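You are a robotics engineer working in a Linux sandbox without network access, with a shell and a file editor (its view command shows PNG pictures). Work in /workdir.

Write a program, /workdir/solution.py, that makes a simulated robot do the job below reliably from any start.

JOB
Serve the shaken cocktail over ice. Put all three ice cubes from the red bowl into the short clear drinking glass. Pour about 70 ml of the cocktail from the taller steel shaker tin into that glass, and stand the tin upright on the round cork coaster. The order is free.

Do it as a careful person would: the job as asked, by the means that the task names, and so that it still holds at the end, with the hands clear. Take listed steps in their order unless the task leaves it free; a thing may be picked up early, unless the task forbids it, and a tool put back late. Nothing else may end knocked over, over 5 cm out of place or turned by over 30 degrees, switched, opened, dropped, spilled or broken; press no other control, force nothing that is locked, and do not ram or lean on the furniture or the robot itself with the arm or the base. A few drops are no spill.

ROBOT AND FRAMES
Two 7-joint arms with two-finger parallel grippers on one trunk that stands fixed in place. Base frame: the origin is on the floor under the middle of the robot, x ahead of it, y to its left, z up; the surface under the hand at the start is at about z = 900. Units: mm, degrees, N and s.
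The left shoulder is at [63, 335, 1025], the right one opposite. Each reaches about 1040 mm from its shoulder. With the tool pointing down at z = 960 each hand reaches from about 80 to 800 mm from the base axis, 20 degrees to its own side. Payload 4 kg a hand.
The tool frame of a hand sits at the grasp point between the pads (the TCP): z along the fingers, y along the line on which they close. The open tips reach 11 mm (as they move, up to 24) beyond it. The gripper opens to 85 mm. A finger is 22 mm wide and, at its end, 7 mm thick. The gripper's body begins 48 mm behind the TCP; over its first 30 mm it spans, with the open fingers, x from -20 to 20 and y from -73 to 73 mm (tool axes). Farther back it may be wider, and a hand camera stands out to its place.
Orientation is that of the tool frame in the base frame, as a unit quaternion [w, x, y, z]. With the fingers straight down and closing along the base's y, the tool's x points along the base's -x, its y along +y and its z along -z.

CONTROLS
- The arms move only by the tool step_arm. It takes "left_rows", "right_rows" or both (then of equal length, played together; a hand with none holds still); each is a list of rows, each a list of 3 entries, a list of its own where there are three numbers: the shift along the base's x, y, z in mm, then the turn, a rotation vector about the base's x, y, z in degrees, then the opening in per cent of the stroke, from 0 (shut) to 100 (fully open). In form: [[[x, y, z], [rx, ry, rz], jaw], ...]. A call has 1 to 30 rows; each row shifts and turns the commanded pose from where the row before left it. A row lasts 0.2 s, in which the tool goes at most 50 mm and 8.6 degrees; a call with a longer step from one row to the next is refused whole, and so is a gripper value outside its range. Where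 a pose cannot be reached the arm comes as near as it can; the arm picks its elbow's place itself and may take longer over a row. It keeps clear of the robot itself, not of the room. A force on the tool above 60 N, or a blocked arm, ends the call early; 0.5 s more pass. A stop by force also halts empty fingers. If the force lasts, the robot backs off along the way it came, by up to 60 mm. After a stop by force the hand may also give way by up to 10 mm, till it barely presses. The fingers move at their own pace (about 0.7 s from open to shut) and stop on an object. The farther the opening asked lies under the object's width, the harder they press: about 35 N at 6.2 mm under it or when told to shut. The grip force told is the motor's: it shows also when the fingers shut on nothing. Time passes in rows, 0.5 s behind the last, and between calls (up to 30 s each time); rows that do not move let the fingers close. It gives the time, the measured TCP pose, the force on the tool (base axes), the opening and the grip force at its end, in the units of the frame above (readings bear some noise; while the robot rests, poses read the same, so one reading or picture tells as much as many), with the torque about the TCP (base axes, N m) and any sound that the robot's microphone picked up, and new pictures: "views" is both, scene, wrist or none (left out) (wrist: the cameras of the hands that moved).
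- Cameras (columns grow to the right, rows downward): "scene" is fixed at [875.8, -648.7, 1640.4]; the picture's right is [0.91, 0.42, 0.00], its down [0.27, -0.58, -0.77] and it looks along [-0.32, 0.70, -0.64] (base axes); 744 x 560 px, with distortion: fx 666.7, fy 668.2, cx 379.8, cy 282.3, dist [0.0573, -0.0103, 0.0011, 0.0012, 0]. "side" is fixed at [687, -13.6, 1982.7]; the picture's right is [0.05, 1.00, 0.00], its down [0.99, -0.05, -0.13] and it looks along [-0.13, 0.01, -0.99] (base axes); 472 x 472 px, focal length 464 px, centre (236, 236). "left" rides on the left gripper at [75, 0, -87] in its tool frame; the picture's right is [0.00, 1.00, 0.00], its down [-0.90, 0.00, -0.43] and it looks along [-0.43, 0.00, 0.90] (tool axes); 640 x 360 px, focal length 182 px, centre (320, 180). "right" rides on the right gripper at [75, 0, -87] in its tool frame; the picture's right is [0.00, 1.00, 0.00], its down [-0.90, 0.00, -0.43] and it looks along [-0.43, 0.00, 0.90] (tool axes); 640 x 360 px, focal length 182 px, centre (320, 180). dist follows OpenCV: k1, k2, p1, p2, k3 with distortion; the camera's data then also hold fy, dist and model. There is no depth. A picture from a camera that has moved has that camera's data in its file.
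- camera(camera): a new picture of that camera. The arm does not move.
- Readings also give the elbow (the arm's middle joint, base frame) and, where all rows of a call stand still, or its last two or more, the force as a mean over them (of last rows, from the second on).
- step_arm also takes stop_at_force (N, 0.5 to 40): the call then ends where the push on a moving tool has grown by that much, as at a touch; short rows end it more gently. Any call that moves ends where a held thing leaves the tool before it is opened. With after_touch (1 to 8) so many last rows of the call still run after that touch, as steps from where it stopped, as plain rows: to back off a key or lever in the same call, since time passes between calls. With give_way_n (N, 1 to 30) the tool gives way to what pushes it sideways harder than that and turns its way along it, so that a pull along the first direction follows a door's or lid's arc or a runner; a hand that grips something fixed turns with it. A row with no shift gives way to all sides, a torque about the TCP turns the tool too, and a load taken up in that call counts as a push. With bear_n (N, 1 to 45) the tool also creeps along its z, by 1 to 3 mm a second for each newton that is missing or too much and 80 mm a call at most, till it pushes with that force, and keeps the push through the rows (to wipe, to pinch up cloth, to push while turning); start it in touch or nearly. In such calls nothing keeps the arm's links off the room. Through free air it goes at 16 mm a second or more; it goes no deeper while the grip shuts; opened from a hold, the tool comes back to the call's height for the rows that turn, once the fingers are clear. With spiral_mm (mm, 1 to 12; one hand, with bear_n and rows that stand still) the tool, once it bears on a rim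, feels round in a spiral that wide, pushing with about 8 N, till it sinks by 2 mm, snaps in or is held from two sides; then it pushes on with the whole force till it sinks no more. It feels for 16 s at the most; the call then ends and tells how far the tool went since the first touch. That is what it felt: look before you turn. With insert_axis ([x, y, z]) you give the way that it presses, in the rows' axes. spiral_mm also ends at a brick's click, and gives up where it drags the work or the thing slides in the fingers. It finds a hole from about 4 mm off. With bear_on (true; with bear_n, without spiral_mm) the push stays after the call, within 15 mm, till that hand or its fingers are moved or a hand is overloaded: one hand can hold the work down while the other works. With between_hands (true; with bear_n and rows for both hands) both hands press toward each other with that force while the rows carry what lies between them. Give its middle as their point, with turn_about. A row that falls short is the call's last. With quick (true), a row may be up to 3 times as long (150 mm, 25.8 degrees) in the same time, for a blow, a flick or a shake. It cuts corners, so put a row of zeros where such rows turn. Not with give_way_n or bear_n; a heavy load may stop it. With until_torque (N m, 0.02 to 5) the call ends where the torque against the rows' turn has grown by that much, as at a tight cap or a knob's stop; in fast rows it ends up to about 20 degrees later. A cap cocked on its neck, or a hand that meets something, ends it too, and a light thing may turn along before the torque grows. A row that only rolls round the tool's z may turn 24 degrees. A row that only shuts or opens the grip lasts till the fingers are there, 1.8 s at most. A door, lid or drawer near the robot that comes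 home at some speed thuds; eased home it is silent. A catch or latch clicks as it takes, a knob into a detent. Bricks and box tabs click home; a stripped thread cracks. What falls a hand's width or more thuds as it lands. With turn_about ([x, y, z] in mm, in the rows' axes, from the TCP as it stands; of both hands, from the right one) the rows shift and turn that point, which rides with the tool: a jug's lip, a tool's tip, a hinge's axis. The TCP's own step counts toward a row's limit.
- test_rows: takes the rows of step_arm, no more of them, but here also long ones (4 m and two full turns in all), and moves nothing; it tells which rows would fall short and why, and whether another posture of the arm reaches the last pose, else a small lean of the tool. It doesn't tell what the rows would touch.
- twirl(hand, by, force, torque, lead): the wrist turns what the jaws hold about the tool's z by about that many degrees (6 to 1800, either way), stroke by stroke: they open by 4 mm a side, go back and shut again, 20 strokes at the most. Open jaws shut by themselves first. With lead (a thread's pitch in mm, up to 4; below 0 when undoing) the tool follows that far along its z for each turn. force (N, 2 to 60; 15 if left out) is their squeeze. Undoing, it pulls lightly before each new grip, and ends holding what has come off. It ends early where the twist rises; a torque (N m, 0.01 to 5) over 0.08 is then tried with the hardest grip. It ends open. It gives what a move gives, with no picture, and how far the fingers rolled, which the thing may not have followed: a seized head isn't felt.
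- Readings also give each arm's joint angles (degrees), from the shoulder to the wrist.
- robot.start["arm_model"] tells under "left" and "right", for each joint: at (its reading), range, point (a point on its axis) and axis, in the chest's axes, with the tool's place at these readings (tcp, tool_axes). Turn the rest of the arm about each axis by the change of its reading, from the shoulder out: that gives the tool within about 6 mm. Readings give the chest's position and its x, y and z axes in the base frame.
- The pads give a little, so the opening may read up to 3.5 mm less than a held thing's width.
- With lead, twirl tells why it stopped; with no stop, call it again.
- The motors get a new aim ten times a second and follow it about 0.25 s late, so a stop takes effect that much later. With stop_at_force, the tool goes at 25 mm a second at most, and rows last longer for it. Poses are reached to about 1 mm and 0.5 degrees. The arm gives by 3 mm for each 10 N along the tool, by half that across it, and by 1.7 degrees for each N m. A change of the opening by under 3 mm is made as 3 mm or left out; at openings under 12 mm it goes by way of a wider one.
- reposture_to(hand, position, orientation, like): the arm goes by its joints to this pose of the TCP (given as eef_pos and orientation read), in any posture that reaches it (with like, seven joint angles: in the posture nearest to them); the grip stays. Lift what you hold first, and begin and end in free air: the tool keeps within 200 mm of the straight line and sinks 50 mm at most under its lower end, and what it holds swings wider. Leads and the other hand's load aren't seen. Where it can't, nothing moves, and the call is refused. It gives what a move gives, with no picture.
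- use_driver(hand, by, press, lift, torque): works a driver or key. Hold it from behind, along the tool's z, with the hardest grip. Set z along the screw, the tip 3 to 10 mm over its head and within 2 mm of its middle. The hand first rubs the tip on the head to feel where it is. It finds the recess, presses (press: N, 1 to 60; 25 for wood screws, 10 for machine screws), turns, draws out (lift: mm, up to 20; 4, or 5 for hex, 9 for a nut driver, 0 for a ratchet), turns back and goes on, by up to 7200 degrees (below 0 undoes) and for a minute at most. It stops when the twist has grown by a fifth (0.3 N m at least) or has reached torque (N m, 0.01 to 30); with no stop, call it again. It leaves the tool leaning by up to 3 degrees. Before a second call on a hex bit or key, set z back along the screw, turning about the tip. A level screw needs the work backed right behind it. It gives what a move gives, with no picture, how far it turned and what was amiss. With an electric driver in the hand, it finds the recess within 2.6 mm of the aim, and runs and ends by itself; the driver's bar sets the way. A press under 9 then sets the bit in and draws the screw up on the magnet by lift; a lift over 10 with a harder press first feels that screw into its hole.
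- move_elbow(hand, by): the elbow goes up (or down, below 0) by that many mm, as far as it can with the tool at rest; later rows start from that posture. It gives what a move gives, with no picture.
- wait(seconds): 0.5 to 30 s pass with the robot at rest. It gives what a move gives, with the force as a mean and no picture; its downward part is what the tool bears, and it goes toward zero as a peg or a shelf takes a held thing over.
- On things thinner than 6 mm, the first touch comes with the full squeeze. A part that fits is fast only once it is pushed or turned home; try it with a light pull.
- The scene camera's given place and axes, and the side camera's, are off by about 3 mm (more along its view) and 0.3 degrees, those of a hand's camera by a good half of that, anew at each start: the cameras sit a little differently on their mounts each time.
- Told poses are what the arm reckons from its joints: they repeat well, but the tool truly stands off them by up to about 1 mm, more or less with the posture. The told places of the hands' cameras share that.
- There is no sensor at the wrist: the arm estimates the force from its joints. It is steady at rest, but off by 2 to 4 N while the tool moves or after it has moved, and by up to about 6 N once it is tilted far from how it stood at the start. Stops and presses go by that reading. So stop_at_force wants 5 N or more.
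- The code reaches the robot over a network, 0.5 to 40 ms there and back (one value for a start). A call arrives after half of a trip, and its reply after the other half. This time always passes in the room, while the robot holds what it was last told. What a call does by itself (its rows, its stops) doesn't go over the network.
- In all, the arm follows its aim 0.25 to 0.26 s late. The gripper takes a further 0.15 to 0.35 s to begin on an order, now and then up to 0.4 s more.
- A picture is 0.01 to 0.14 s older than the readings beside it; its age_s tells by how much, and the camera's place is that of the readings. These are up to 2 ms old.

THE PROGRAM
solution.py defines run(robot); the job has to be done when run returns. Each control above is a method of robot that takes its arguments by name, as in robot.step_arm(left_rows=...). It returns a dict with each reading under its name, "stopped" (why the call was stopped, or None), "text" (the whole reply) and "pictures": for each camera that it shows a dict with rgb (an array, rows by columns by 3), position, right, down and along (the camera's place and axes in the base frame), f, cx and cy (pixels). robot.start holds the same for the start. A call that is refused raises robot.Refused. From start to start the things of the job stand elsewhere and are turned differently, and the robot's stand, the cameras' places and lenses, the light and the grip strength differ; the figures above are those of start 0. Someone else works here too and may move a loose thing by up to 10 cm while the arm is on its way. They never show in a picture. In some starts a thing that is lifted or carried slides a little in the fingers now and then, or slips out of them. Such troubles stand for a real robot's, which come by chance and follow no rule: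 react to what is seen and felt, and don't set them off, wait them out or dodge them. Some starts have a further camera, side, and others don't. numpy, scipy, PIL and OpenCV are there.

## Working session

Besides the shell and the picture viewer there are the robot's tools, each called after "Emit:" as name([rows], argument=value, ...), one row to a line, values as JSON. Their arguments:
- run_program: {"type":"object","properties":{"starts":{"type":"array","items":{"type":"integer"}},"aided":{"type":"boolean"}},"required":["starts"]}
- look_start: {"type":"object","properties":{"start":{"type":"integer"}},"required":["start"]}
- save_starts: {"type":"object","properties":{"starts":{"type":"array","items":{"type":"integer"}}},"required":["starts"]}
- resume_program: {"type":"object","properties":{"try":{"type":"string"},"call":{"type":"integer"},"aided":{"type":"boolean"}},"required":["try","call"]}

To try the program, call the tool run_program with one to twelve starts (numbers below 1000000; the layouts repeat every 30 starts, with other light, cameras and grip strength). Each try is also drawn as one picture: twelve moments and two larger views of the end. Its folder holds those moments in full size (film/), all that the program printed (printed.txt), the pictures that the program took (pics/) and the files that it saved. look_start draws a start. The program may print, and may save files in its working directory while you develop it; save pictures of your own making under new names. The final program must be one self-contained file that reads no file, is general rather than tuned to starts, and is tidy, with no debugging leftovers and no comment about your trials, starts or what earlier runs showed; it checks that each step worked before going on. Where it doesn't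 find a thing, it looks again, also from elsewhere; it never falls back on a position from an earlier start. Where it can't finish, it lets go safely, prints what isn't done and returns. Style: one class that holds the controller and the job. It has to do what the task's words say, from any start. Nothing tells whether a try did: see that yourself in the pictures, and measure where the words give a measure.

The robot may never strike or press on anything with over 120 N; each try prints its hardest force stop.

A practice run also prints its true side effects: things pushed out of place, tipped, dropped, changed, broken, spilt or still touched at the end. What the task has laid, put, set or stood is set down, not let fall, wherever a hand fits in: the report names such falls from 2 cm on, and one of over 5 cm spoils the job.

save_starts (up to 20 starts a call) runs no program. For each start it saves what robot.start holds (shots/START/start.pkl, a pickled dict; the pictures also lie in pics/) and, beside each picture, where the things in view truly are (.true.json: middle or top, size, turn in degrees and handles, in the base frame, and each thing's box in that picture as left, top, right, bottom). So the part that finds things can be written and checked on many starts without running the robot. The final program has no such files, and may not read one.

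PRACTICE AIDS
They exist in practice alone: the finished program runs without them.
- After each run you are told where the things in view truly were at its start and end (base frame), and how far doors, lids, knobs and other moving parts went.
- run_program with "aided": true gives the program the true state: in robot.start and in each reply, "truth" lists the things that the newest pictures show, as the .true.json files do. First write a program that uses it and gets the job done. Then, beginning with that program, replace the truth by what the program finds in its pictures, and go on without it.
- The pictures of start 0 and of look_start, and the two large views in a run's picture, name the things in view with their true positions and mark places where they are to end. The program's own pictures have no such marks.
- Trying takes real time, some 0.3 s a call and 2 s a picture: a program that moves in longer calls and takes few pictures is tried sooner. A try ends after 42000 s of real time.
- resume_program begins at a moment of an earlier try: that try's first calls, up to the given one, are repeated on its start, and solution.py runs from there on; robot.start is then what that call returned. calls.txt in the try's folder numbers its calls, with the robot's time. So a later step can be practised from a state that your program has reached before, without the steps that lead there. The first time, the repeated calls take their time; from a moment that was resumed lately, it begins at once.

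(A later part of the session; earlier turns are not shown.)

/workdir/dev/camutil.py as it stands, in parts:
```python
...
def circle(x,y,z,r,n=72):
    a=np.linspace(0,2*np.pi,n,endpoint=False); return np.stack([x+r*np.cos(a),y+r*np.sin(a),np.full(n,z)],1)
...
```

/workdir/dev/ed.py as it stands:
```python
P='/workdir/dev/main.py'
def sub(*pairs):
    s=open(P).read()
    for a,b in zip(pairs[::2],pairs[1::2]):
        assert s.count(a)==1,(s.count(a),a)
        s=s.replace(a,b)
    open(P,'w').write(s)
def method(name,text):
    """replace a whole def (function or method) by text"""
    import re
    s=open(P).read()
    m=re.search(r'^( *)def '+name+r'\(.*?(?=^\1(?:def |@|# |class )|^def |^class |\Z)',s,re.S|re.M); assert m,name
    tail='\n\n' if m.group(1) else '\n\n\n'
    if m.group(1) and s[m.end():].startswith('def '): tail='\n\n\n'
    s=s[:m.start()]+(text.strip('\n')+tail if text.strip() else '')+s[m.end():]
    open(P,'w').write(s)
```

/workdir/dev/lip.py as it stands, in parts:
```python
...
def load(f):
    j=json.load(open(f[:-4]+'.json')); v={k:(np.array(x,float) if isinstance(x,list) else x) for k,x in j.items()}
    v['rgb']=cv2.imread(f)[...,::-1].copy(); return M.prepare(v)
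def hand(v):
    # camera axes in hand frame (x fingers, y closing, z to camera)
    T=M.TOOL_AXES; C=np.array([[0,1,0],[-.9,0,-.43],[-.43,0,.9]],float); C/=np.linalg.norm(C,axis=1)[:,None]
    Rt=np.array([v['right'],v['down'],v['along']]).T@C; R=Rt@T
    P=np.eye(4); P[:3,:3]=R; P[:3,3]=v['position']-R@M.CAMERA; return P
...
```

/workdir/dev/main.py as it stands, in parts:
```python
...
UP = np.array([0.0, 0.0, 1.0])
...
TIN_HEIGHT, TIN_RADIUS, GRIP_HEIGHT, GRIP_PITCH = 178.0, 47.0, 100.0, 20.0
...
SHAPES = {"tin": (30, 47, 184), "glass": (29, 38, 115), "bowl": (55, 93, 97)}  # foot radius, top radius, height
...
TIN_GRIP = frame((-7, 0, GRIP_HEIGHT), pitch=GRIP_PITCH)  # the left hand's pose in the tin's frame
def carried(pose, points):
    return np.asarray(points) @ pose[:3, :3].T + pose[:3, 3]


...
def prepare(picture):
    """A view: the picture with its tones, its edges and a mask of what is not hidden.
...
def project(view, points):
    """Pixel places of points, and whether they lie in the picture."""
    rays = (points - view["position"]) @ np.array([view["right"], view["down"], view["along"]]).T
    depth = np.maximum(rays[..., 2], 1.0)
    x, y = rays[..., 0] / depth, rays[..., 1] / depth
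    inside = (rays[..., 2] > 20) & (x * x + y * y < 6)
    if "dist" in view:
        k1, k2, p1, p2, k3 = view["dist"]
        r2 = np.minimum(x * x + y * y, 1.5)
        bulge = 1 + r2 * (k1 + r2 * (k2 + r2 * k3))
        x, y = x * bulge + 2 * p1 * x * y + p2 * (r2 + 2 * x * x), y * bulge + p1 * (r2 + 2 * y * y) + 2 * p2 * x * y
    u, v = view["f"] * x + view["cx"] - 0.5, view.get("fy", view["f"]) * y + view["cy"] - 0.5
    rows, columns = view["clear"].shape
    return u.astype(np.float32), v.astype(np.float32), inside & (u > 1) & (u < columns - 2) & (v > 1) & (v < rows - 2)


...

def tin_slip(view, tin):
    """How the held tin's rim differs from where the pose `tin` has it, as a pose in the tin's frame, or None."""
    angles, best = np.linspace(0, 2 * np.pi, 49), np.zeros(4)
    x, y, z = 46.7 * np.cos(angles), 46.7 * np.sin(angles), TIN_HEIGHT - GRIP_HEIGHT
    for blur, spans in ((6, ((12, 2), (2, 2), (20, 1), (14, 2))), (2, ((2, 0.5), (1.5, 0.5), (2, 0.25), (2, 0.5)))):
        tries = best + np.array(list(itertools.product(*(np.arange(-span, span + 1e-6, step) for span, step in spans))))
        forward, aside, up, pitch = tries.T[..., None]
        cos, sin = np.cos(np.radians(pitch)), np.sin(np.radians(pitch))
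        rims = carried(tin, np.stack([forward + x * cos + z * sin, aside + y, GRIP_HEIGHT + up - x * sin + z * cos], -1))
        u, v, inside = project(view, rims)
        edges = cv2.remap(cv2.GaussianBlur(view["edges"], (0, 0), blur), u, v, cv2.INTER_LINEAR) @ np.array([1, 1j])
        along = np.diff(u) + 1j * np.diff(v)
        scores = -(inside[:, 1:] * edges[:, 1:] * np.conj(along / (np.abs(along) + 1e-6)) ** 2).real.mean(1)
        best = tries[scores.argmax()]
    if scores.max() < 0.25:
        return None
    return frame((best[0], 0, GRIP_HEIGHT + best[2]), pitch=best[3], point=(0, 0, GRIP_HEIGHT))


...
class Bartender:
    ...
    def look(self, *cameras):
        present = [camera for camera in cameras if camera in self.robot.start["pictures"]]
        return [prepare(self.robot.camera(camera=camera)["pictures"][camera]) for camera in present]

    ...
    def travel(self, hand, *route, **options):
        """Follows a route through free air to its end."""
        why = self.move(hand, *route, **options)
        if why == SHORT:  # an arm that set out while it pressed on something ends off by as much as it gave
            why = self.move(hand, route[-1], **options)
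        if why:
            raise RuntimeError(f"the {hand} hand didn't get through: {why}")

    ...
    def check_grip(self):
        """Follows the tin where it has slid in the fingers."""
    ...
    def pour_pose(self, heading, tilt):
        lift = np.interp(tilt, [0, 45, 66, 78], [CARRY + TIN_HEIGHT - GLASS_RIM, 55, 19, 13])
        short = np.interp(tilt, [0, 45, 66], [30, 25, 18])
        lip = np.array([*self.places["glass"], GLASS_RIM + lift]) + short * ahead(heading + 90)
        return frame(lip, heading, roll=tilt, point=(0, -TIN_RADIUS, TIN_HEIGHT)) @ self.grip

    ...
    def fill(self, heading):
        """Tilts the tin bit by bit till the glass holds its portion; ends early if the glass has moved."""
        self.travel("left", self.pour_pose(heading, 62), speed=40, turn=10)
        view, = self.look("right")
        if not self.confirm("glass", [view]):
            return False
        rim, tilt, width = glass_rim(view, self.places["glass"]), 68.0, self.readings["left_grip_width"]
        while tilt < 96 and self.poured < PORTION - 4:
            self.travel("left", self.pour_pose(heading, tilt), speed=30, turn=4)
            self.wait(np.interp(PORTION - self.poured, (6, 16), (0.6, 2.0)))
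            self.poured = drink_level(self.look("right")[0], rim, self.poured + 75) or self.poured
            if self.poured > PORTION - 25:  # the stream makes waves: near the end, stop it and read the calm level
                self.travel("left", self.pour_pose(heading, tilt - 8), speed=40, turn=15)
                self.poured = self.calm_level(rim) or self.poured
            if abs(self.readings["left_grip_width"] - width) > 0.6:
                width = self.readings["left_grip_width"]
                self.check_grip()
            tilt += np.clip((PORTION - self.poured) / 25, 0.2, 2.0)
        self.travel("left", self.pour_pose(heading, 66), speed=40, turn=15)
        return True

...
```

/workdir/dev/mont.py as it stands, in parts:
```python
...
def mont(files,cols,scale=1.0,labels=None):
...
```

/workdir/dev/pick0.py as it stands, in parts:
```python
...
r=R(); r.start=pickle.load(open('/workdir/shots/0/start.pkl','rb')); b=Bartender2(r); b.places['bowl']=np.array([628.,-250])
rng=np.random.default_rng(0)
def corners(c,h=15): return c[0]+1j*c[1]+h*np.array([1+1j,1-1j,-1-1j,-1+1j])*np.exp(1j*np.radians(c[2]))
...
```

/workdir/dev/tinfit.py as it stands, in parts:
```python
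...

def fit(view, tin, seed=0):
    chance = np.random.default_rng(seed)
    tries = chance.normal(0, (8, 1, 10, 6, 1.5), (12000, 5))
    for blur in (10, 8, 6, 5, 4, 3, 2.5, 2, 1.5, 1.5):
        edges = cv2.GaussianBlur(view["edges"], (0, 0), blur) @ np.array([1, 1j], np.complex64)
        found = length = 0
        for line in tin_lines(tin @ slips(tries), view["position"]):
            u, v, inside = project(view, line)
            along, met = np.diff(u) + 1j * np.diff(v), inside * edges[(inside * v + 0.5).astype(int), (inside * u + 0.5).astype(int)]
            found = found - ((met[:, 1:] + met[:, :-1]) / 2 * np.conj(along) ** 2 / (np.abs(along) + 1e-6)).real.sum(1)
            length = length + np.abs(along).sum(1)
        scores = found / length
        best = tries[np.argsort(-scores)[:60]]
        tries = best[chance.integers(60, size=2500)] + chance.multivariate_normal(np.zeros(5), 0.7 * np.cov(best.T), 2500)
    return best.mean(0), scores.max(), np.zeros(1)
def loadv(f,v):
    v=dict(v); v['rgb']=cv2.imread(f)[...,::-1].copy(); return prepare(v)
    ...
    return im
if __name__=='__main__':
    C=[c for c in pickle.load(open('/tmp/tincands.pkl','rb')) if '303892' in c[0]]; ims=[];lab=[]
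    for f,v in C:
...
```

View /workdir/view/a.png

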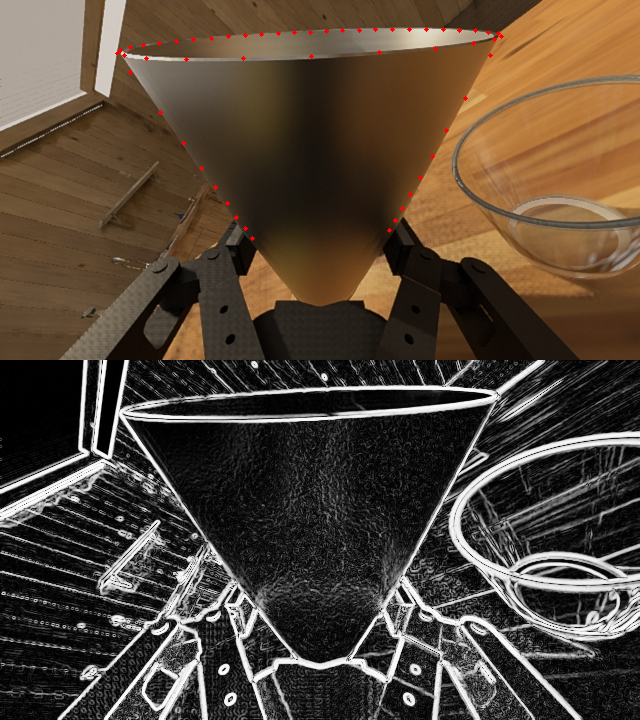

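```bash
cd /workdir; python - <<'E'
import sys; sys.path.insert(0,'dev')
from ed import *
method('tin_slip','''
def tin_lines(tins, eye):
    """For each pose of the tin, its sides and the near and far parts of its rim as seen from `eye`, and how well each shows."""
    taper, heights = (TIN_RADIUS - SHAPES["tin"][0]) / TIN_HEIGHT, TIN_HEIGHT + 20 - np.geomspace(22, 160, 12)
    x, y, z = np.einsum("nji,nj->in", tins[:, :3, :3], eye - tins[:, :3, 3])[..., None]
    bearing, half = np.arctan2(y, x), np.arccos(np.minimum((TIN_RADIUS + taper * (z - TIN_HEIGHT)) / np.hypot(x, y), 1))
    near, far = np.linspace(-1, 1, 17) * half, np.pi + np.linspace(-1, 1, 25) * (np.pi - half)
    for angles, height, shown in ((half, heights, 1), (-half, heights, 1), (near, TIN_HEIGHT, 1),
                                  (far, TIN_HEIGHT, np.clip((z[:, 0] - TIN_HEIGHT) / 3, 0, 1))):
        radius = TIN_RADIUS - 0.3 + taper * (height - TIN_HEIGHT)
        points = np.stack(np.broadcast_arrays(radius * np.cos(bearing + angles), radius * np.sin(bearing + angles), height), -1)
        yield points @ tins[:, :3, :3].transpose(0, 2, 1) + tins[:, None, :3, 3], shown


def slides(amounts):
    """Poses in the tin's frame, from shifts (x, y, z) of its gripped part and turns (pitch, roll) about that."""
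    poses = np.tile(np.eye(4), (len(amounts), 1, 1))
    poses[:, :3, :3] = Rotation.from_euler("YX", amounts[:, 3:], degrees=True).as_matrix()
    poses[:, :3, 3] = amounts[:, :3] + GRIP_HEIGHT * (UP - poses[:, :3, 2])
    return poses


def tin_slip(view, tin):
    """How the held tin's outline differs from where the pose `tin` has it, as a pose in the tin's frame, or None."""
    chance, usual = np.random.default_rng(0), np.array([7, 1, 10, 6, 1.5])
    tries = usual * chance.standard_normal((20000, 5))
    for blur in (10, 8, 6, 5, 4, 3, 2.5, 2, 2, 1.5, 1.5):
        edges, found, length = cv2.GaussianBlur(view["edges"], (0, 0), blur) @ np.array([1, 1j], np.complex64), 0, 0
        for line, shown in tin_lines(tin @ slides(tries), view["position"]):
            u, v, inside = project(view, line)
            along, met = np.diff(u) + 1j * np.diff(v), inside * edges[(inside * v + 0.5).astype(int), (inside * u + 0.5).astype(int)]
            found -= shown * ((met[:, 1:] + met[:, :-1]) / 2 * np.conj(along) ** 2 / (np.abs(along) + 1e-6)).real.sum(1)
            length += np.abs(along).sum(1)
        scores = found / length * (1 - 0.005 * ((tries / usual) ** 2).sum(1))
        best = tries[np.argsort(-scores)[:50]]
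        tries = best[chance.integers(50, size=2500)] + chance.multivariate_normal(np.zeros(5), 0.7 * np.cov(best.T), 2500)
    return slides(best.mean(0, keepdims=True) * (1, 0, 1, 1, 1))[0] if scores.max() > 0.25 else None
''')
E
cat > dev/tinfit2.py <<'E'
import sys,pickle,time,inspect,cv2,numpy as np; sys.path.insert(0,'/workdir/dev')
import main as M, main_047 as O; from main import *; from lip import hand; from mont import mont
np.set_printoptions(suppress=True,precision=1,linewidth=200)
src=inspect.getsource(M.tin_slip).replace('def tin_slip(view, tin)','def fit(view, tin, seed=0)').replace('default_rng(0)','default_rng(seed)')
exec(src[:src.rindex('    return')]+'    return best.mean(0), scores.max()\n')
def par(S):
    return None if S is None else np.r_[carried(S,(0,0,100))-(0,0,100),Rotation.from_matrix(S[:3,:3]).as_euler('YXZ',degrees=True)[:2]]
def loadv(f,v):
    v=dict(v); v['rgb']=cv2.imread(f)[...,::-1].copy(); return prepare(v)
def draw(v,tin,p):
    im=np.ascontiguousarray(v['rgb'][...,::-1])
    for line,_ in tin_lines(tin@slides(p[None]),v['position']):
        u,w,_=project(v,line[0])
        for a,b in zip(u,w): cv2.circle(im,(int(round(a)),int(round(b))),2,(0,0,255),-1)
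    return im
if __name__=='__main__':
    for f,v in [c for c in pickle.load(open('/tmp/tincands.pkl','rb')) if '303892' in c[0]]:
        v=loadv(f,v); tin=hand(v)@np.linalg.inv(TIN_GRIP); t=time.time(); p,s=fit(v,tin); t=time.time()-t
        print(f[-12:],p,round(s,2),*(fit(v,tin,k)[0] for k in (1,2,3)),round(t,2))
E
python dev/tinfit2.py
```

```text
011_left.png [ -6.7   0.3 -69.6  -8.6   0.2] 0.23 [ -6.6   0.3 -69.7  -8.6   0.2] [ -6.8   0.3 -69.6  -8.5   0.2] [ -6.4   0.3 -69.7  -8.8   0.2] 0.33
013_left.png [  0.4   1.5 -35.5  -4.    1.3] 0.27 [  0.4   1.5 -35.5  -4.    1.3] [  0.4   1.5 -35.5  -4.    1.3] [  0.4   1.4 -35.5  -4.    1.3] 0.3
018_left.png [ 1.4 -0.1 -1.6  0.3  0.1] 0.58 [ 1.4 -0.1 -1.6  0.3  0. ] [ 1.7 -0.1 -1.6  0.2  0.1] [ 1.9 -0.1 -1.7  0.1  0.1] 0.32
020_left.png [ 1.4  0.  -1.6  0.4  0.1] 0.6 [ 1.4  0.  -1.6  0.4  0.2] [ 1.4 -0.  -1.7  0.3  0. ] [ 1.3 -0.  -1.8  0.4 -0. ] 0.32
051_left.png [ 1.8  0.  13.5  4.7 -2. ] 0.56 [ 1.8  0.1 13.5  4.7 -2. ] [ 1.8  0.1 13.5  4.7 -1.9] [ 1.8  0.  13.5  4.7 -2. ] 0.3
130_left.png [ 1.6  0.1 13.6  4.7 -2. ] 0.55 [ 1.7 -0.  13.6  4.7 -2. ] [ 1.4  0.2 13.6  4.7 -2.1] [ 1.6  0.  13.6  4.7 -2. ] 0.32
134_left.png [ 1.6  0.1 13.6  4.7 -2. ] 0.55 [ 1.7  0.1 13.5  4.7 -2. ] [ 1.6  0.1 13.6  4.7 -2. ] [ 1.7  0.1 13.5  4.7 -2. ] 0.32
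142_left.png [ 21.4   0.2  21.  -19.   -2.3] 0.14 [ 21.4   0.2  21.  -19.   -2.4] [ 21.4   0.1  21.  -19.   -2.4] [ 21.4   0.2  21.  -19.   -2.4] 0.29
151_left.png [-29.3   1.1  -6.1  21.    2.8] 0.21 [-30.   -0.7  -5.9  21.2  -2.3] [ 18.3  -1.   23.2 -15.7   2. ] [ 18.3  -1.1  23.2 -15.7   2. ] 0.28
153_left.png [-23.4  -0.1 -68.8   5.7  -0.1] 0.19 [-23.6  -0.2 -68.8   6.   -0.2] [-23.4  -0.1 -68.6   5.9  -0.1] [-23.3   0.  -68.7   5.9  -0. ] 0.34
158_left.png [ 1.6 -0.3 -0.2  0.2 -0.3] 0.54 [ 1.2 -0.1 -0.2  0.4 -0.1] [ 1.2 -0.1 -0.1  0.4 -0. ] [ 1.2  0.  -0.   0.4  0.1] 0.31
160_left.png [ 1.4 -0.2 -0.1  0.2 -0.3] 0.54 [ 1.8 -0.1 -0.2  0.1 -0.2] [ 1.5 -0.2 -0.   0.2 -0.3] [ 1.9  0.  -0.2 -0.  -0.1] 0.31
166_left.png [ 1.9 -0.  -0.2 -0.1 -0.2] 0.59 [ 1.8  0.  -0.3 -0.   0. ] [ 1.8 -0.  -0.3 -0.  -0. ] [ 1.9 -0.  -0.2 -0.1 -0.1] 0.32
170_left.png [ 1.3  0.1 -0.1  0.2  0.1] 0.56 [ 1.5 -0.2 -0.2  0.2 -0.1] [ 1.4 -0.3 -0.2  0.2 -0.2] [ 1.5 -0.1 -0.2  0.2  0. ] 0.32
178_left.png [-29.6  -0.8  -6.4  20.8  -2.1] 0.23 [ 19.8  -0.7  24.4 -17.1   2.6] [-29.5  -0.9  -6.4  20.7  -2.2] [ 19.8  -0.7  24.4 -17.1   2.6] 0.34
```

```bash
cd /workdir; cat > dev/tinall.py <<'E'
import sys; sys.path.insert(0,'/workdir/dev')
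from tinfit2 import *
cv2.setNumThreads(1)
part=int(sys.argv[1]); out=[]; rng=np.random.default_rng(part)
for f,v in pickle.load(open('/tmp/tincands.pkl','rb'))[part::2]:
    v=loadv(f,v); tin=hand(v)@np.linalg.inv(TIN_GRIP); old=par(O.tin_slip(v,tin)); p,s=fit(v,tin); q=None
    if s>.3:
        d=np.clip(rng.normal(0,(4,0,10,5,1.3)),(-8,0,-20,-10,-3),(8,0,20,10,3)); off=np.linalg.inv(slides(d[None])[0]); base=slides(p[None])[0]@off
        r,s2=fit(v,tin@base); q=(d,par(base@slides(r[None])[0])-p,s2)
    out.append((f,old,p,s,q))
pickle.dump(out,open(f'/tmp/tinall{part}.pkl','wb'))
E
export OMP_NUM_THREADS=1 OPENBLAS_NUM_THREADS=1; python dev/tinall.py 0 & python dev/tinall.py 1; wait; cat > dev/tinrep.py <<'E'
import pickle,numpy as np; np.set_printoptions(suppress=True,precision=1,linewidth=200)
R=sorted(sum((pickle.load(open(f'/tmp/tinall{k}.pkl','rb')) for k in (0,1)),[]),key=lambda r:r[0]); nm=lambda f:f.split('/')[3]+'/'+f[-12:-9]
held=[r for r in R if r[1] is not None]; print(len(R),len(held),'score held',np.percentile([r[3] for r in held],[0,1,5,50])*100,'not held',np.percentile([r[3] for r in R if r[1] is None],[50,95,100])*100)
D=np.array([r[2]-r[1] for r in held]); print('new-old median',np.median(D,0),'p5',np.percentile(D,5,0),'p95',np.percentile(D,95,0))
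for r in R:
    if (r[1] is not None and (np.abs(r[2]-r[1])>[3.5,2,2,2,1.5]).any()) or (r[1] is None and r[3]>.3) or (r[1] is not None and r[3]<.35): print(nm(r[0]),r[1],r[2],round(r[3],2))
Q=[r for r in R if r[4]]; bad=[r for r in Q if (np.abs(r[4][1])>[2.5,2,1.5,1.5,1.5]).any()]; print('perturbed',len(Q),'bad',len(bad))
for r in bad[:20]: print(nm(r[0]),r[2],r[4][0],r[4][1],round(r[4][2],2))
E
python dev/tinrep.py
```

```text
625 405 score held [22.1 27.7 44.6 53.6] not held [18.6 28.9 32.6]
new-old median [-1.2 -0.   0.1  0.6 -0.1] p5 [-3.4 -1.4 -0.1  0.1 -1.5] p95 [-0.4  1.2  0.6  1.1  0.6]
019_start27/011 None [ 51.2  -0.9 -59.2   1.6  -0.2] 0.31
025_start16/081 [-2.   0.  -5.8  3.   0. ] [-4.7 -1.2 -5.3  3.9 -2. ] 0.56
025_start16/085 [-2.   0.  -5.8  3.   0. ] [-4.8 -1.7 -5.2  3.9 -2.3] 0.56
028_start10/011 None [ 48.6  -1.8 -56.4   0.9  -0.5] 0.33
028_start10/018 [ -4.5   0.  -13.2  10.5   0. ] [ -5.8  -0.2 -12.7  11.   -1.6] 0.51
028_start10/084 [  0.    0.  -11.2  10.    0. ] [-5.3 -0.6 -8.4 11.2 -2.2] 0.52
028_start10/088 [  0.    0.  -11.2  10.    0. ] [-5.  -0.6 -8.5 11.1 -2.2] 0.51
030_start60/011 None [ 48.2  -1.1 -57.    1.5   0.2] 0.32
032_start74/090 [6.  0.  3.  0.5 0. ] [ 2.6  0.   4.3  1.3 -1.8] 0.57
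032_start74/094 [6.  0.  3.  0.5 0. ] [ 2.6  0.   4.3  1.3 -1.8] 0.56
032_start74/103 [6.5 0.  3.  0.5 0. ] [ 2.5 -0.2  4.4  1.6 -1.8] 0.57
032_start74/106 [6.5 0.  3.  0.5 0. ] [ 2.9 -0.   4.3  1.5 -1.8] 0.56
033_start49/014 None [ 51.5   0.2 -59.2   1.5   0.4] 0.31
033_start51/009 [  8.    0.  -19.5  16.    0. ] [ 11.1   1.3 -15.4  21.4   3.2] 0.27
033_start51/012 [-10.    0.  -10.5  16.    0. ] [ -0.8  -3.2 -25.7  -4.2  -0.5] 0.28
033_start51/015 [-0.5  0.  -4.8 13.   0. ] [  6.4  -0.3 -20.   24.1  -5.5] 0.22
035_start51/021 [  8.    0.  -20.2  16.    0. ] [  4.5   0.5 -13.2  21.7   3.5] 0.27
035_start51/030 [-10.    0.  -10.8  16.    0. ] [  0.7  -0.2 -29.1  -4.6  -1.2] 0.28
035_start51/032 [-0.5  0.  -5.2 13.5  0. ] [  3.2  -1.3 -17.8  23.7  -3.9] 0.23
038_start10/152 [ 4.   0.  10.5  1.   0. ] [ 0.2  0.2 11.4  1.8 -0.8] 0.51
038_start10/156 [ 4.   0.  10.8  1.   0. ] [ 0.2  0.2 11.4  1.8 -0.8] 0.52
040_start116/131 [ 1.5  0.   0.  -1.   0. ] [-0.5 -0.7  0.3 -0.4  1.5] 0.52
041_start15223/043 [4.  0.  2.2 2.5 0. ] [-0.7 -0.9  2.8  3.1 -1.9] 0.49
041_start15223/122 [3.5 0.  1.  2.  0. ] [-0.7 -0.9  2.8  3.1 -1.9] 0.49
041_start15223/125 [3.  0.  1.2 2.  0. ] [-0.7 -0.9  2.8  3.1 -1.8] 0.51
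041_start487593/138 [6.5 0.  0.8 0.  0. ] [ 2.6 -0.2  2.5  1.1 -1.8] 0.46
041_start487593/142 [6.5 0.  0.8 0.  0. ] [ 2.1 -0.3  2.7  1.3 -1.9] 0.46
042_start193409/150 [12.   0.  10.2  8.5  0. ] [ 3.7  1.6 15.8  3.4 -0.3] 0.32
042_start365642/149 [14.  0.  9.  9.  0.] [0.9 0.4 7.3 4.  0.2] 0.4
044_start49/013 None [ 53.1   0.4 -60.2   1.2  -0.3] 0.31
045_start291121/130 [6.  0.  1.5 4.  0. ] [ 2.9  0.6  1.8  4.4 -2.1] 0.54
045_start291121/133 [6.5 0.  1.2 4.  0. ] [ 2.6  0.4  1.9  4.5 -2.1] 0.53
046_start116/013 None [ 45.2  -2.3 -58.8   2.4   1.3] 0.31
046_start45/013 None [ 52.3  -0.9 -59.4   1.5   0.3] 0.32
047_start303892/051 [11.5  0.   5.2 11.5  0. ] [ 1.8  0.  13.5  4.7 -2. ] 0.56
047_start303892/130 [14.   0.   4.8 11.5  0. ] [ 1.6  0.1 13.6  4.7 -2. ] 0.55
047_start303892/134 [14.   0.   4.8 11.5  0. ] [ 1.6  0.1 13.6  4.7 -2. ] 0.55
047_start671708/116 [11.5  0.  -1.8 16.   0. ] [ 0.6  0.9 13.   3.6  0.2] 0.49
047_start671708/119 [10.5  0.  -1.5 16.   0. ] [ 0.6  0.9 13.   3.6  0.2] 0.5
perturbed 406 bad 6
019_start27/011 [ 51.2  -0.9 -59.2   1.6  -0.2] [-1.   0.  13.2  3.2 -2.9] [ 3.6  0.5 -1.3 -1.3  0.8] 0.55
028_start10/011 [ 48.6  -1.8 -56.4   0.9  -0.5] [  6.5   0.    1.6 -10.   -0. ] [ 2.3 -0.3 -1.9 -0.2  0.3] 0.61
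033_start49/014 [ 51.5   0.2 -59.2   1.5   0.4] [  0.2   0.   -3.2 -10.   -1. ] [ 3.2 -0.3 -1.9 -1.  -0.2] 0.58
044_start49/013 [ 53.1   0.4 -60.2   1.2  -0.3] [-0.8  0.  -0.7 -3.3 -0.3] [ 3.  -0.1 -1.6 -1.   0.1] 0.61
046_start116/013 [ 45.2  -2.3 -58.8   2.4   1.3] [-1.8  0.  -2.4  1.1  0.9] [ 4.1 -1.1 -2.  -1.8 -1. ] 0.58
046_start45/013 [ 52.3  -0.9 -59.4   1.5   0.3] [-2.7  0.  -5.6  3.9 -0. ] [ 3.6 -0.4 -1.2 -1.3 -0.4] 0.59
```

```bash
cd /workdir; python - <<'E'
import sys; sys.path.insert(0,'dev')
from tinfit2 import *
C={c[0].split('/')[3]+'/'+c[0][-12:-9]:c for c in pickle.load(open('/tmp/tincands.pkl','rb'))}
ims=[];lab=['042_start193409/150','042_start365642/149','047_start671708/116','028_start10/084','047_start303892/051','033_start51/009']
for k in lab:
    v=loadv(*C[k]); tin=hand(v)@np.linalg.inv(TIN_GRIP); p,s=fit(v,tin); ims.append(draw(v,tin,p)); print(k,p,s,[fit(v,tin,j)[0] for j in (1,2,3)])
cv2.imwrite('view/a.png',mont(ims,2,1,lab))
E
```

```text
042_start193409/150 [ 3.7  1.6 15.8  3.4 -0.3] 0.32057773044070115 [array([ 3.7,  1.5, 15.8,  3.4, -0.3]), array([ 3.7,  1.5, 15.8,  3.4, -0.3]), array([ 3.6,  1.5, 15.8,  3.4, -0.3])]
042_start365642/149 [0.9 0.4 7.3 4.  0.2] 0.3994348084201972 [array([0.9, 0.4, 7.3, 4. , 0.3]), array([0.9, 0.4, 7.3, 4. , 0.3]), array([0.9, 0.4, 7.4, 4. , 0.2])]
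047_start671708/116 [ 0.6  0.9 13.   3.6  0.2] 0.48815530742379004 [array([ 0.6,  0.9, 13. ,  3.6,  0.2]), array([ 0.5,  0.9, 13. ,  3.7,  0.3]), array([ 0.5,  0.9, 13. ,  3.7,  0.3])]
028_start10/084 [-5.3 -0.6 -8.4 11.2 -2.2] 0.5214758278063539 [array([-5.2, -0.6, -8.4, 11.1, -2.1]), array([-5.2, -0.6, -8.4, 11.1, -2.2]), array([-5.4, -0.6, -8.4, 11.2, -2.1])]
047_start303892/051 [ 1.8  0.  13.5  4.7 -2. ] 0.5643120631727842 [array([ 1.8,  0.1, 13.5,  4.7, -2. ]), array([ 1.8,  0.1, 13.5,  4.7, -1.9]), array([ 1.8,  0. , 13.5,  4.7, -2. ])]
033_start51/009 [ 11.1   1.3 -15.4  21.4   3.2] 0.26566621406473495 [array([  4.2,   0.5, -12.6,  21.6,   3.5]), array([ 18.7,   2.4, -18.8,  21.4,   2.9]), array([-25.4,   1.4,  -0.7,  21.1,   3.5])]
```

View /workdir/view/a.png

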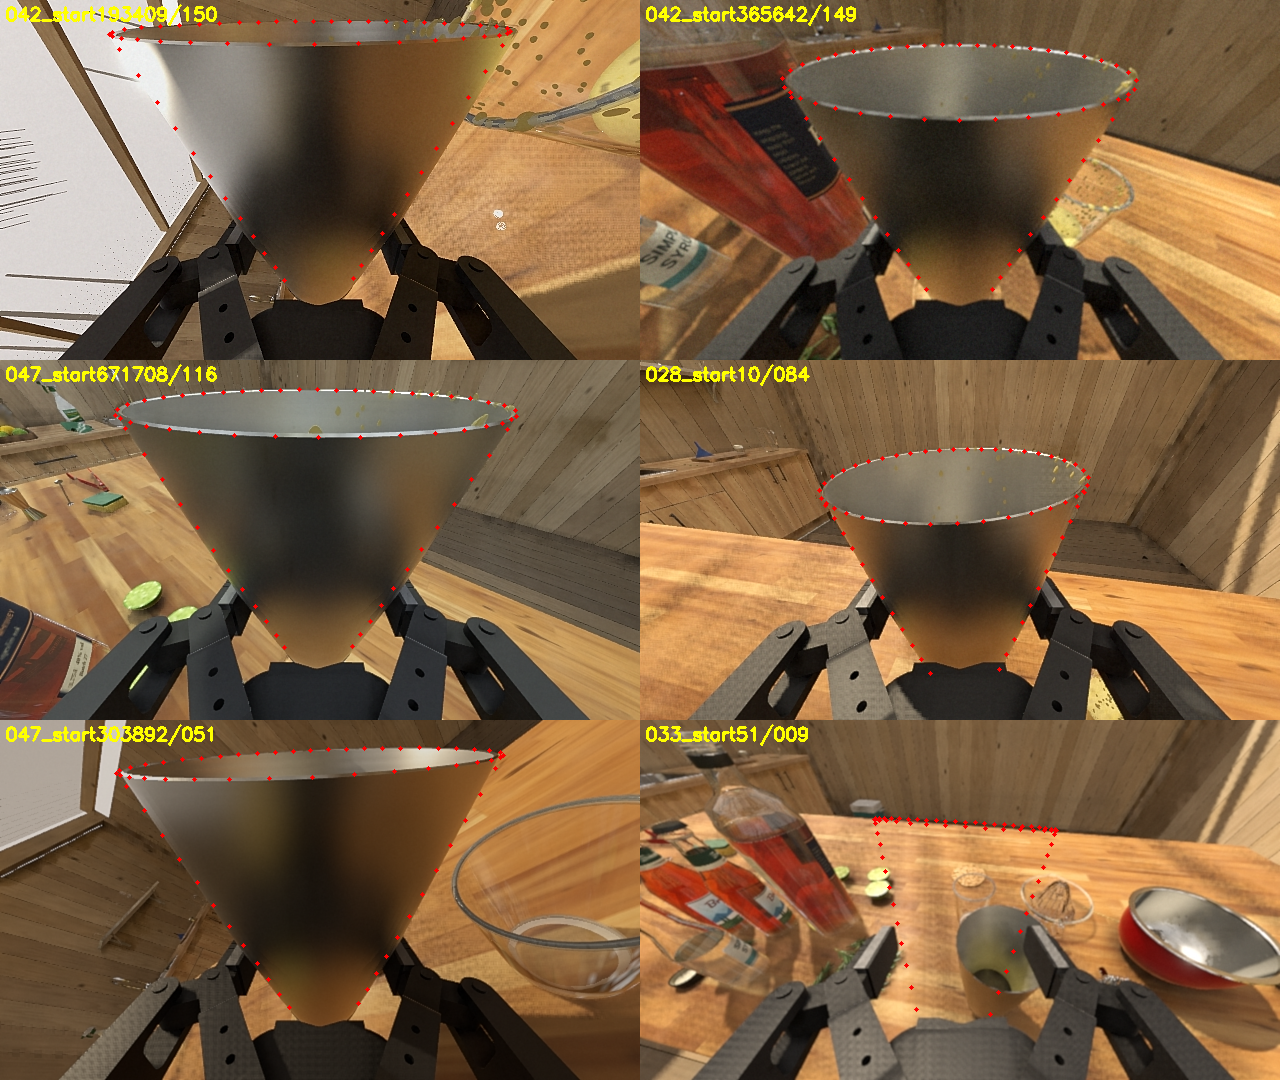

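```bash
cd /workdir; python - <<'E'
import sys; sys.path.insert(0,'dev')
from ed import *
sub('''    return slides(best.mean(0, keepdims=True) * (1, 0, 1, 1, 1))[0] if scores.max() > 0.25 else None
''','''    between_pads = (1, 0, 1, 1, 0)  # the pads leave the tin little play to the side and in roll
    return slides(best.mean(0, keepdims=True) * between_pads)[0] if scores.max() > 0.25 else None
''',
'''        self.travel("left", self.pour_pose(heading, 62), speed=40, turn=10)
        view, = self.look("right")
''','''        self.travel("left", self.pour_pose(heading, 62), speed=40, turn=10)
        self.check_grip()
        view, = self.look("right")
''')
E
python - <<'E'
import sys; sys.path.insert(0,'/workdir/dev')
from tinfit2 import *
C={c[0].split('/')[3]+'/'+c[0][-12:-9]:c for c in pickle.load(open('/tmp/tincands.pkl','rb'))}
for k in ('047_start303892/020','047_start303892/051','047_start671708/116'):
    v=loadv(*C[k]); print(par(M.tin_slip(v,hand(v)@np.linalg.inv(TIN_GRIP))))
import random; random.seed(48); print([random.randrange(1000000) for _ in range(12)])
E
cp dev/main.py dev/main_048.py; cp dev/main.py solution.py; diff dev/main_047.py solution.py | grep -c '^[<>]'
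```

```text
[ 1.4  0.  -1.6  0.4  0. ]
[ 1.8  0.  13.5  4.7  0. ]
[ 0.6  0.  13.   3.6  0. ]
[574785, 330777, 138298, 583957, 746110, 560766, 316932, 831690, 983905, 529858, 202079, 748544]
53
```

Emit:
run_program(starts=[303892,84446,688015,339146,419131,189811])

```text
start 303892: the program ran to its end; ended at 281 s after 246 calls; force stops 0; side effects: none; picture: runs/048_start303892/film.png
truly, at the start (base frame, mm): ice cube middle [529.0, -250.0, 916.0], turned 90.0 degrees; cocktail glass middle [761.0, -3.0, 958.0], turned 172.0 degrees; ice cube middle [558.0, -247.0, 916.0], turned 90.0 degrees; ice cube middle [498.0, -250.0, 917.0], turned 90.0 degrees; large shaker tin middle [341.0, 86.0, 989.0], turned -108.0 degrees; coaster middle [837.0, 161.0, 903.0], turned 131.0 degrees; cocktail strainer middle [407.0, -116.0, 908.0], turned 116.0 degrees; red ice bowl middle [528.0, -247.0, 948.0], turned 90.0 degrees; rosemary sprig middle [408.0, 249.0, 909.0], turned -11.0 degrees; rosemary sprig middle [353.0, 264.0, 904.0], turned -30.0 degrees; rosemary sprig middle [408.0, 307.0, 922.0], turned -100.0 degrees; black pestle middle [307.0, -428.0, 946.0], turned 123.0 degrees; rosemary sprig middle [364.0, 309.0, 922.0], turned 166.0 degrees; rosemary sprig middle [291.0, -443.0, 934.0], turned 117.0 degrees; rosemary sprig middle [386.0, 308.0, 913.0], turned 175.0 degrees; rosemary sprig middle [390.0, 303.0, 904.0], turned -54.0 degrees
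truly, at the end (base frame, mm): cocktail glass middle [760.0, -3.0, 958.0], turned 171.0 degrees; large shaker tin middle [838.0, 161.0, 995.0], turned -153.0 degrees; coaster middle [837.0, 161.0, 903.0], turned 131.0 degrees; twist-off cap middle [462.0, 528.0, 1124.0], turned 74.0 degrees; red ice bowl middle [529.0, -246.0, 948.0], turned 89.0 degrees; cocktail strainer middle [407.0, -116.0, 908.0], turned 116.0 degrees; twist-off cap middle [444.0, 624.0, 1124.0], turned 42.0 degrees; whiskey bottle middle [503.0, 430.0, 1058.0], turned 68.0 degrees; stripped rosemary stalk middle [615.0, -185.0, 901.0], turned -115.0 degrees; glass citrus juicer middle [603.0, -60.0, 941.0], turned 174.0 degrees; wooden muddler middle [480.0, -433.0, 921.0], turned -86.0 degrees; black pestle middle [307.0, -428.0, 946.0], turned 123.0 degrees; cream soda bottle middle [462.0, 528.0, 1012.0], turned 74.0 degrees; syrup bottle middle [361.0, 496.0, 997.0], turned 70.0 degrees; white mortar middle [316.0, -444.0, 925.0], turned 90.0 degrees; cream soda bottle middle [444.0, 624.0, 1012.0], turned 42.0 degrees

start 84446: the program ran to its end; ended at 260 s after 234 calls; force stops 0; side effects: none; picture: runs/048_start84446/film.png
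truly, at the start (base frame, mm): ice cube middle [629.0, -200.0, 916.0], turned 90.0 degrees; cocktail glass middle [622.0, 144.0, 958.0], turned 91.0 degrees; ice cube middle [658.0, -197.0, 916.0], turned 90.0 degrees; ice cube middle [598.0, -200.0, 917.0], turned 90.0 degrees; large shaker tin middle [468.0, 187.0, 989.0], turned 169.0 degrees; coaster middle [895.0, 231.0, 903.0], turned -180.0 degrees; cocktail strainer middle [507.0, -66.0, 908.0], turned 116.0 degrees; rosemary sprig middle [453.0, 314.0, 904.0], turned -30.0 degrees; rosemary sprig middle [464.0, 358.0, 922.0], turned 166.0 degrees; black pestle middle [407.0, -378.0, 946.0], turned 123.0 degrees; rosemary sprig middle [391.0, -393.0, 934.0], turned 117.0 degrees; rosemary sprig middle [508.0, 299.0, 909.0], turned -11.0 degrees; rosemary sprig middle [448.0, 364.0, 904.0], turned -53.0 degrees; rosemary sprig middle [487.0, 357.0, 913.0], turned 175.0 degrees; rosemary sprig middle [508.0, 357.0, 922.0], turned -100.0 degrees; red ice bowl middle [628.0, -197.0, 948.0], turned 90.0 degrees
truly, at the end (base frame, mm): ice cube middle [619.0, 132.0, 947.0], turned 86.0 degrees; cocktail glass middle [620.0, 145.0, 958.0], turned 91.0 degrees; ice cube middle [622.0, 159.0, 958.0], turned 171.0 degrees; large shaker tin middle [895.0, 233.0, 995.0], turned 175.0 degrees; coaster middle [895.0, 231.0, 903.0], turned -180.0 degrees; red ice bowl middle [628.0, -195.0, 948.0], turned 90.0 degrees; twist-off cap middle [562.0, 578.0, 1124.0], turned 74.0 degrees; black pestle middle [407.0, -378.0, 946.0], turned 123.0 degrees; cocktail strainer middle [507.0, -66.0, 908.0], turned 116.0 degrees; rosemary sprig middle [391.0, -393.0, 934.0], turned 117.0 degrees; white mortar middle [416.0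, -394.0, 925.0], turned 90.0 degrees; wooden muddler middle [580.0, -383.0, 921.0], turned -86.0 degrees; twist-off cap middle [544.0, 674.0, 1124.0], turned 42.0 degrees; whiskey bottle middle [604.0, 480.0, 1058.0], turned 68.0 degrees; syrup bottle middle [461.0, 546.0, 997.0], turned 70.0 degrees; stripped rosemary stalk middle [715.0, -135.0, 901.0], turned -115.0 degrees

start 688015: the program ran to its end; ended at 271 s after 237 calls; force stops 0; side effects: none; picture: runs/048_start688015/film.png
truly, at the start (base frame, mm): ice cube middle [579.0, -200.0, 916.0], turned 90.0 degrees; cocktail glass middle [698.0, 169.0, 958.0], turned 3.0 degrees; ice cube middle [608.0, -197.0, 916.0], turned 90.0 degrees; ice cube middle [548.0, -200.0, 917.0], turned 90.0 degrees; large shaker tin middle [351.0, 159.0, 989.0], turned -135.0 degrees; coaster middle [843.0, 305.0, 903.0], turned 14.0 degrees; cocktail strainer middle [457.0, -66.0, 908.0], turned 116.0 degrees; black pestle middle [357.0, -378.0, 946.0], turned 123.0 degrees; red ice bowl middle [578.0, -197.0, 948.0], turned 90.0 degrees; rosemary sprig middle [403.0, 314.0, 904.0], turned -30.0 degrees; rosemary sprig middle [341.0, -393.0, 934.0], turned 117.0 degrees; rosemary sprig middle [458.0, 299.0, 909.0], turned -11.0 degrees; rosemary sprig middle [414.0, 359.0, 922.0], turned 166.0 degrees; rosemary sprig middle [458.0, 357.0, 922.0], turned -100.0 degrees; rosemary sprig middle [436.0, 358.0, 913.0], turned 175.0 degrees; rosemary sprig middle [398.0, 364.0, 904.0], turned -53.0 degrees
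truly, at the end (base frame, mm): cocktail glass middle [698.0, 169.0, 958.0], turned 3.0 degrees; ice cube middle [686.0, 161.0, 951.0], turned 123.0 degrees; large shaker tin middle [847.0, 310.0, 995.0], turned -165.0 degrees; coaster middle [843.0, 305.0, 903.0], turned 14.0 degrees; red ice bowl middle [580.0, -197.0, 948.0], turned 89.0 degrees; twist-off cap middle [512.0, 578.0, 1124.0], turned 74.0 degrees; cocktail strainer middle [457.0, -66.0, 908.0], turned 116.0 degrees; black pestle middle [357.0, -378.0, 946.0], turned 123.0 degrees; rosemary sprig middle [341.0, -393.0, 934.0], turned 117.0 degrees; wooden muddler middle [530.0, -383.0, 921.0], turned -86.0 degrees; white mortar middle [366.0, -394.0, 925.0], turned 90.0 degrees; twist-off cap middle [494.0, 674.0, 1124.0], turned 42.0 degrees; whiskey bottle middle [553.0, 480.0, 1058.0], turned 68.0 degrees; stripped rosemary stalk middle [665.0, -135.0, 901.0], turned -115.0 degrees; glass citrus juicer middle [653.0, -10.0, 941.0], turned 174.0 degrees; syrup bottle middle [411.0, 546.0, 997.0], turned 70.0 degrees

start 339146: the program ran to its end; ended at 262 s after 237 calls; force stops 0; side effects: none; picture: runs/048_start339146/film.png
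truly, at the start (base frame, mm): ice cube middle [629.0, -200.0, 916.0], turned 90.0 degrees; cocktail glass middle [622.0, 144.0, 958.0], turned 91.0 degrees; ice cube middle [658.0, -197.0, 916.0], turned 90.0 degrees; ice cube middle [598.0, -200.0, 917.0], turned 90.0 degrees; large shaker tin middle [468.0, 187.0, 989.0], turned 169.0 degrees; coaster middle [895.0, 231.0, 903.0], turned -180.0 degrees; cocktail strainer middle [507.0, -66.0, 908.0], turned 116.0 degrees; rosemary sprig middle [453.0, 314.0, 904.0], turned -30.0 degrees; rosemary sprig middle [464.0, 358.0, 922.0], turned 166.0 degrees; black pestle middle [407.0, -378.0, 946.0], turned 123.0 degrees; rosemary sprig middle [391.0, -393.0, 934.0], turned 117.0 degrees; rosemary sprig middle [508.0, 299.0, 909.0], turned -11.0 degrees; rosemary sprig middle [448.0, 364.0, 904.0], turned -53.0 degrees; rosemary sprig middle [487.0, 357.0, 913.0], turned 175.0 degrees; rosemary sprig middle [508.0, 357.0, 922.0], turned -100.0 degrees; red ice bowl middle [628.0, -197.0, 948.0], turned 90.0 degrees
truly, at the end (base frame, mm): ice cube middle [622.0, 132.0, 944.0], turned 97.0 degrees; cocktail glass middle [621.0, 143.0, 958.0], turned 91.0 degrees; ice cube middle [617.0, 155.0, 959.0], turned 124.0 degrees; large shaker tin middle [897.0, 233.0, 995.0], turned 170.0 degrees; coaster middle [895.0, 231.0, 903.0], turned -180.0 degrees; red ice bowl middle [627.0, -198.0, 948.0], turned 89.0 degrees; twist-off cap middle [562.0, 578.0, 1124.0], turned 74.0 degrees; black pestle middle [407.0, -378.0, 946.0], turned 123.0 degrees; cocktail strainer middle [507.0, -66.0, 908.0], turned 116.0 degrees; rosemary sprig middle [391.0, -393.0, 934.0], turned 117.0 degrees; white mortar middle [416.0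, -394.0, 925.0], turned 90.0 degrees; wooden muddler middle [580.0, -383.0, 921.0], turned -86.0 degrees; twist-off cap middle [544.0, 674.0, 1124.0], turned 42.0 degrees; whiskey bottle middle [604.0, 480.0, 1058.0], turned 68.0 degrees; syrup bottle middle [461.0, 546.0, 997.0], turned 70.0 degrees; stripped rosemary stalk middle [715.0, -135.0, 901.0], turned -115.0 degrees

start 419131: the program ran to its end; ended at 265 s after 242 calls; force stops 0; side effects: none; picture: runs/048_start419131/film.png
truly, at the start (base frame, mm): ice cube middle [529.0, -250.0, 916.0], turned 90.0 degrees; cocktail glass middle [521.0, 137.0, 958.0], turned 114.0 degrees; ice cube middle [558.0, -247.0, 916.0], turned 90.0 degrees; ice cube middle [498.0, -250.0, 917.0], turned 90.0 degrees; large shaker tin middle [320.0, 109.0, 989.0], turned 140.0 degrees; coaster middle [779.0, 243.0, 903.0], turned -151.0 degrees; cocktail strainer middle [407.0, -116.0, 908.0], turned 116.0 degrees; red ice bowl middle [528.0, -247.0, 948.0], turned 90.0 degrees; rosemary sprig middle [408.0, 249.0, 909.0], turned -11.0 degrees; rosemary sprig middle [353.0, 264.0, 904.0], turned -30.0 degrees; rosemary sprig middle [408.0, 307.0, 922.0], turned -100.0 degrees; rosemary sprig middle [364.0, 309.0, 922.0], turned 166.0 degrees; rosemary sprig middle [386.0, 308.0, 913.0], turned 175.0 degrees; rosemary sprig middle [390.0, 303.0, 904.0], turned -54.0 degrees; rosemary sprig middle [434.0, 297.0, 904.0], turned -55.0 degrees; rosemary sprig middle [348.0, 314.0, 904.0], turned -53.0 degrees
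truly, at the end (base frame, mm): cocktail glass middle [521.0, 137.0, 958.0], turned 114.0 degrees; large shaker tin middle [781.0, 246.0, 995.0], turned 135.0 degrees; coaster middle [779.0, 243.0, 903.0], turned -151.0 degrees; twist-off cap middle [462.0, 528.0, 1124.0], turned 74.0 degrees; red ice bowl middle [528.0, -246.0, 948.0], turned 89.0 degrees; cocktail strainer middle [407.0, -116.0, 908.0], turned 116.0 degrees; twist-off cap middle [444.0, 624.0, 1124.0], turned 42.0 degrees; whiskey bottle middle [503.0, 430.0, 1058.0], turned 68.0 degrees; stripped rosemary stalk middle [615.0, -185.0, 901.0], turned -115.0 degrees; glass citrus juicer middle [603.0, -60.0, 941.0], turned 174.0 degrees; wooden muddler middle [480.0, -433.0, 921.0], turned -86.0 degrees; cream soda bottle middle [462.0, 528.0, 1012.0], turned 74.0 degrees; syrup bottle middle [361.0, 496.0, 997.0], turned 70.0 degrees; white mortar middle [316.0, -444.0, 925.0], turned 90.0 degrees; cream soda bottle middle [444.0, 624.0, 1012.0], turned 42.0 degrees

start 189811: the program ran to its end; ended at 277 s after 244 calls; force stops 0; side effects: none; picture: runs/048_start189811/film.png
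truly, at the start (base frame, mm): ice cube middle [529.0, -250.0, 916.0], turned 90.0 degrees; cocktail glass middle [521.0, 137.0, 958.0], turned 114.0 degrees; ice cube middle [558.0, -247.0, 916.0], turned 90.0 degrees; ice cube middle [498.0, -250.0, 917.0], turned 90.0 degrees; large shaker tin middle [320.0, 109.0, 989.0], turned 140.0 degrees; coaster middle [779.0, 243.0, 903.0], turned -151.0 degrees; cocktail strainer middle [407.0, -116.0, 908.0], turned 116.0 degrees; rosemary sprig middle [353.0, 264.0, 904.0], turned -30.0 degrees; rosemary sprig middle [408.0, 249.0, 909.0], turned -11.0 degrees; rosemary sprig middle [364.0, 308.0, 922.0], turned 166.0 degrees; rosemary sprig middle [408.0, 307.0, 922.0], turned -100.0 degrees; red ice bowl middle [528.0, -247.0, 948.0], turned 90.0 degrees; rosemary sprig middle [387.0, 307.0, 913.0], turned 175.0 degrees; rosemary sprig middle [390.0, 303.0, 904.0], turned -54.0 degrees; rosemary sprig middle [348.0, 314.0, 904.0], turned -53.0 degrees; rosemary sprig middle [382.0, 332.0, 911.0], turned 174.0 degrees
truly, at the end (base frame, mm): cocktail glass middle [520.0, 137.0, 958.0], turned 114.0 degrees; ice cube middle [533.0, 140.0, 953.0], turned 104.0 degrees; large shaker tin middle [780.0, 247.0, 995.0], turned 142.0 degrees; coaster middle [779.0, 243.0, 903.0], turned -151.0 degrees; twist-off cap middle [462.0, 528.0, 1124.0], turned 74.0 degrees; red ice bowl middle [528.0, -247.0, 948.0], turned 89.0 degrees; cocktail strainer middle [407.0, -116.0, 908.0], turned 116.0 degrees; twist-off cap middle [444.0, 624.0, 1124.0], turned 42.0 degrees; whiskey bottle middle [504.0, 430.0, 1058.0], turned 68.0 degrees; stripped rosemary stalk middle [615.0, -185.0, 901.0], turned -115.0 degrees; glass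 citrus juicer middle [603.0, -61.0, 941.0], turned 174.0 degrees; wooden muddler middle [480.0, -433.0, 921.0], turned -86.0 degrees; black pestle middle [307.0, -428.0, 946.0], turned 123.0 degrees; cream soda bottle middle [462.0, 528.0, 1012.0], turned 74.0 degrees; rosemary sprig middle [291.0, -443.0, 934.0], turned 117.0 degrees; syrup bottle middle [361.0, 496.0, 997.0], turned 70.0 degrees
```

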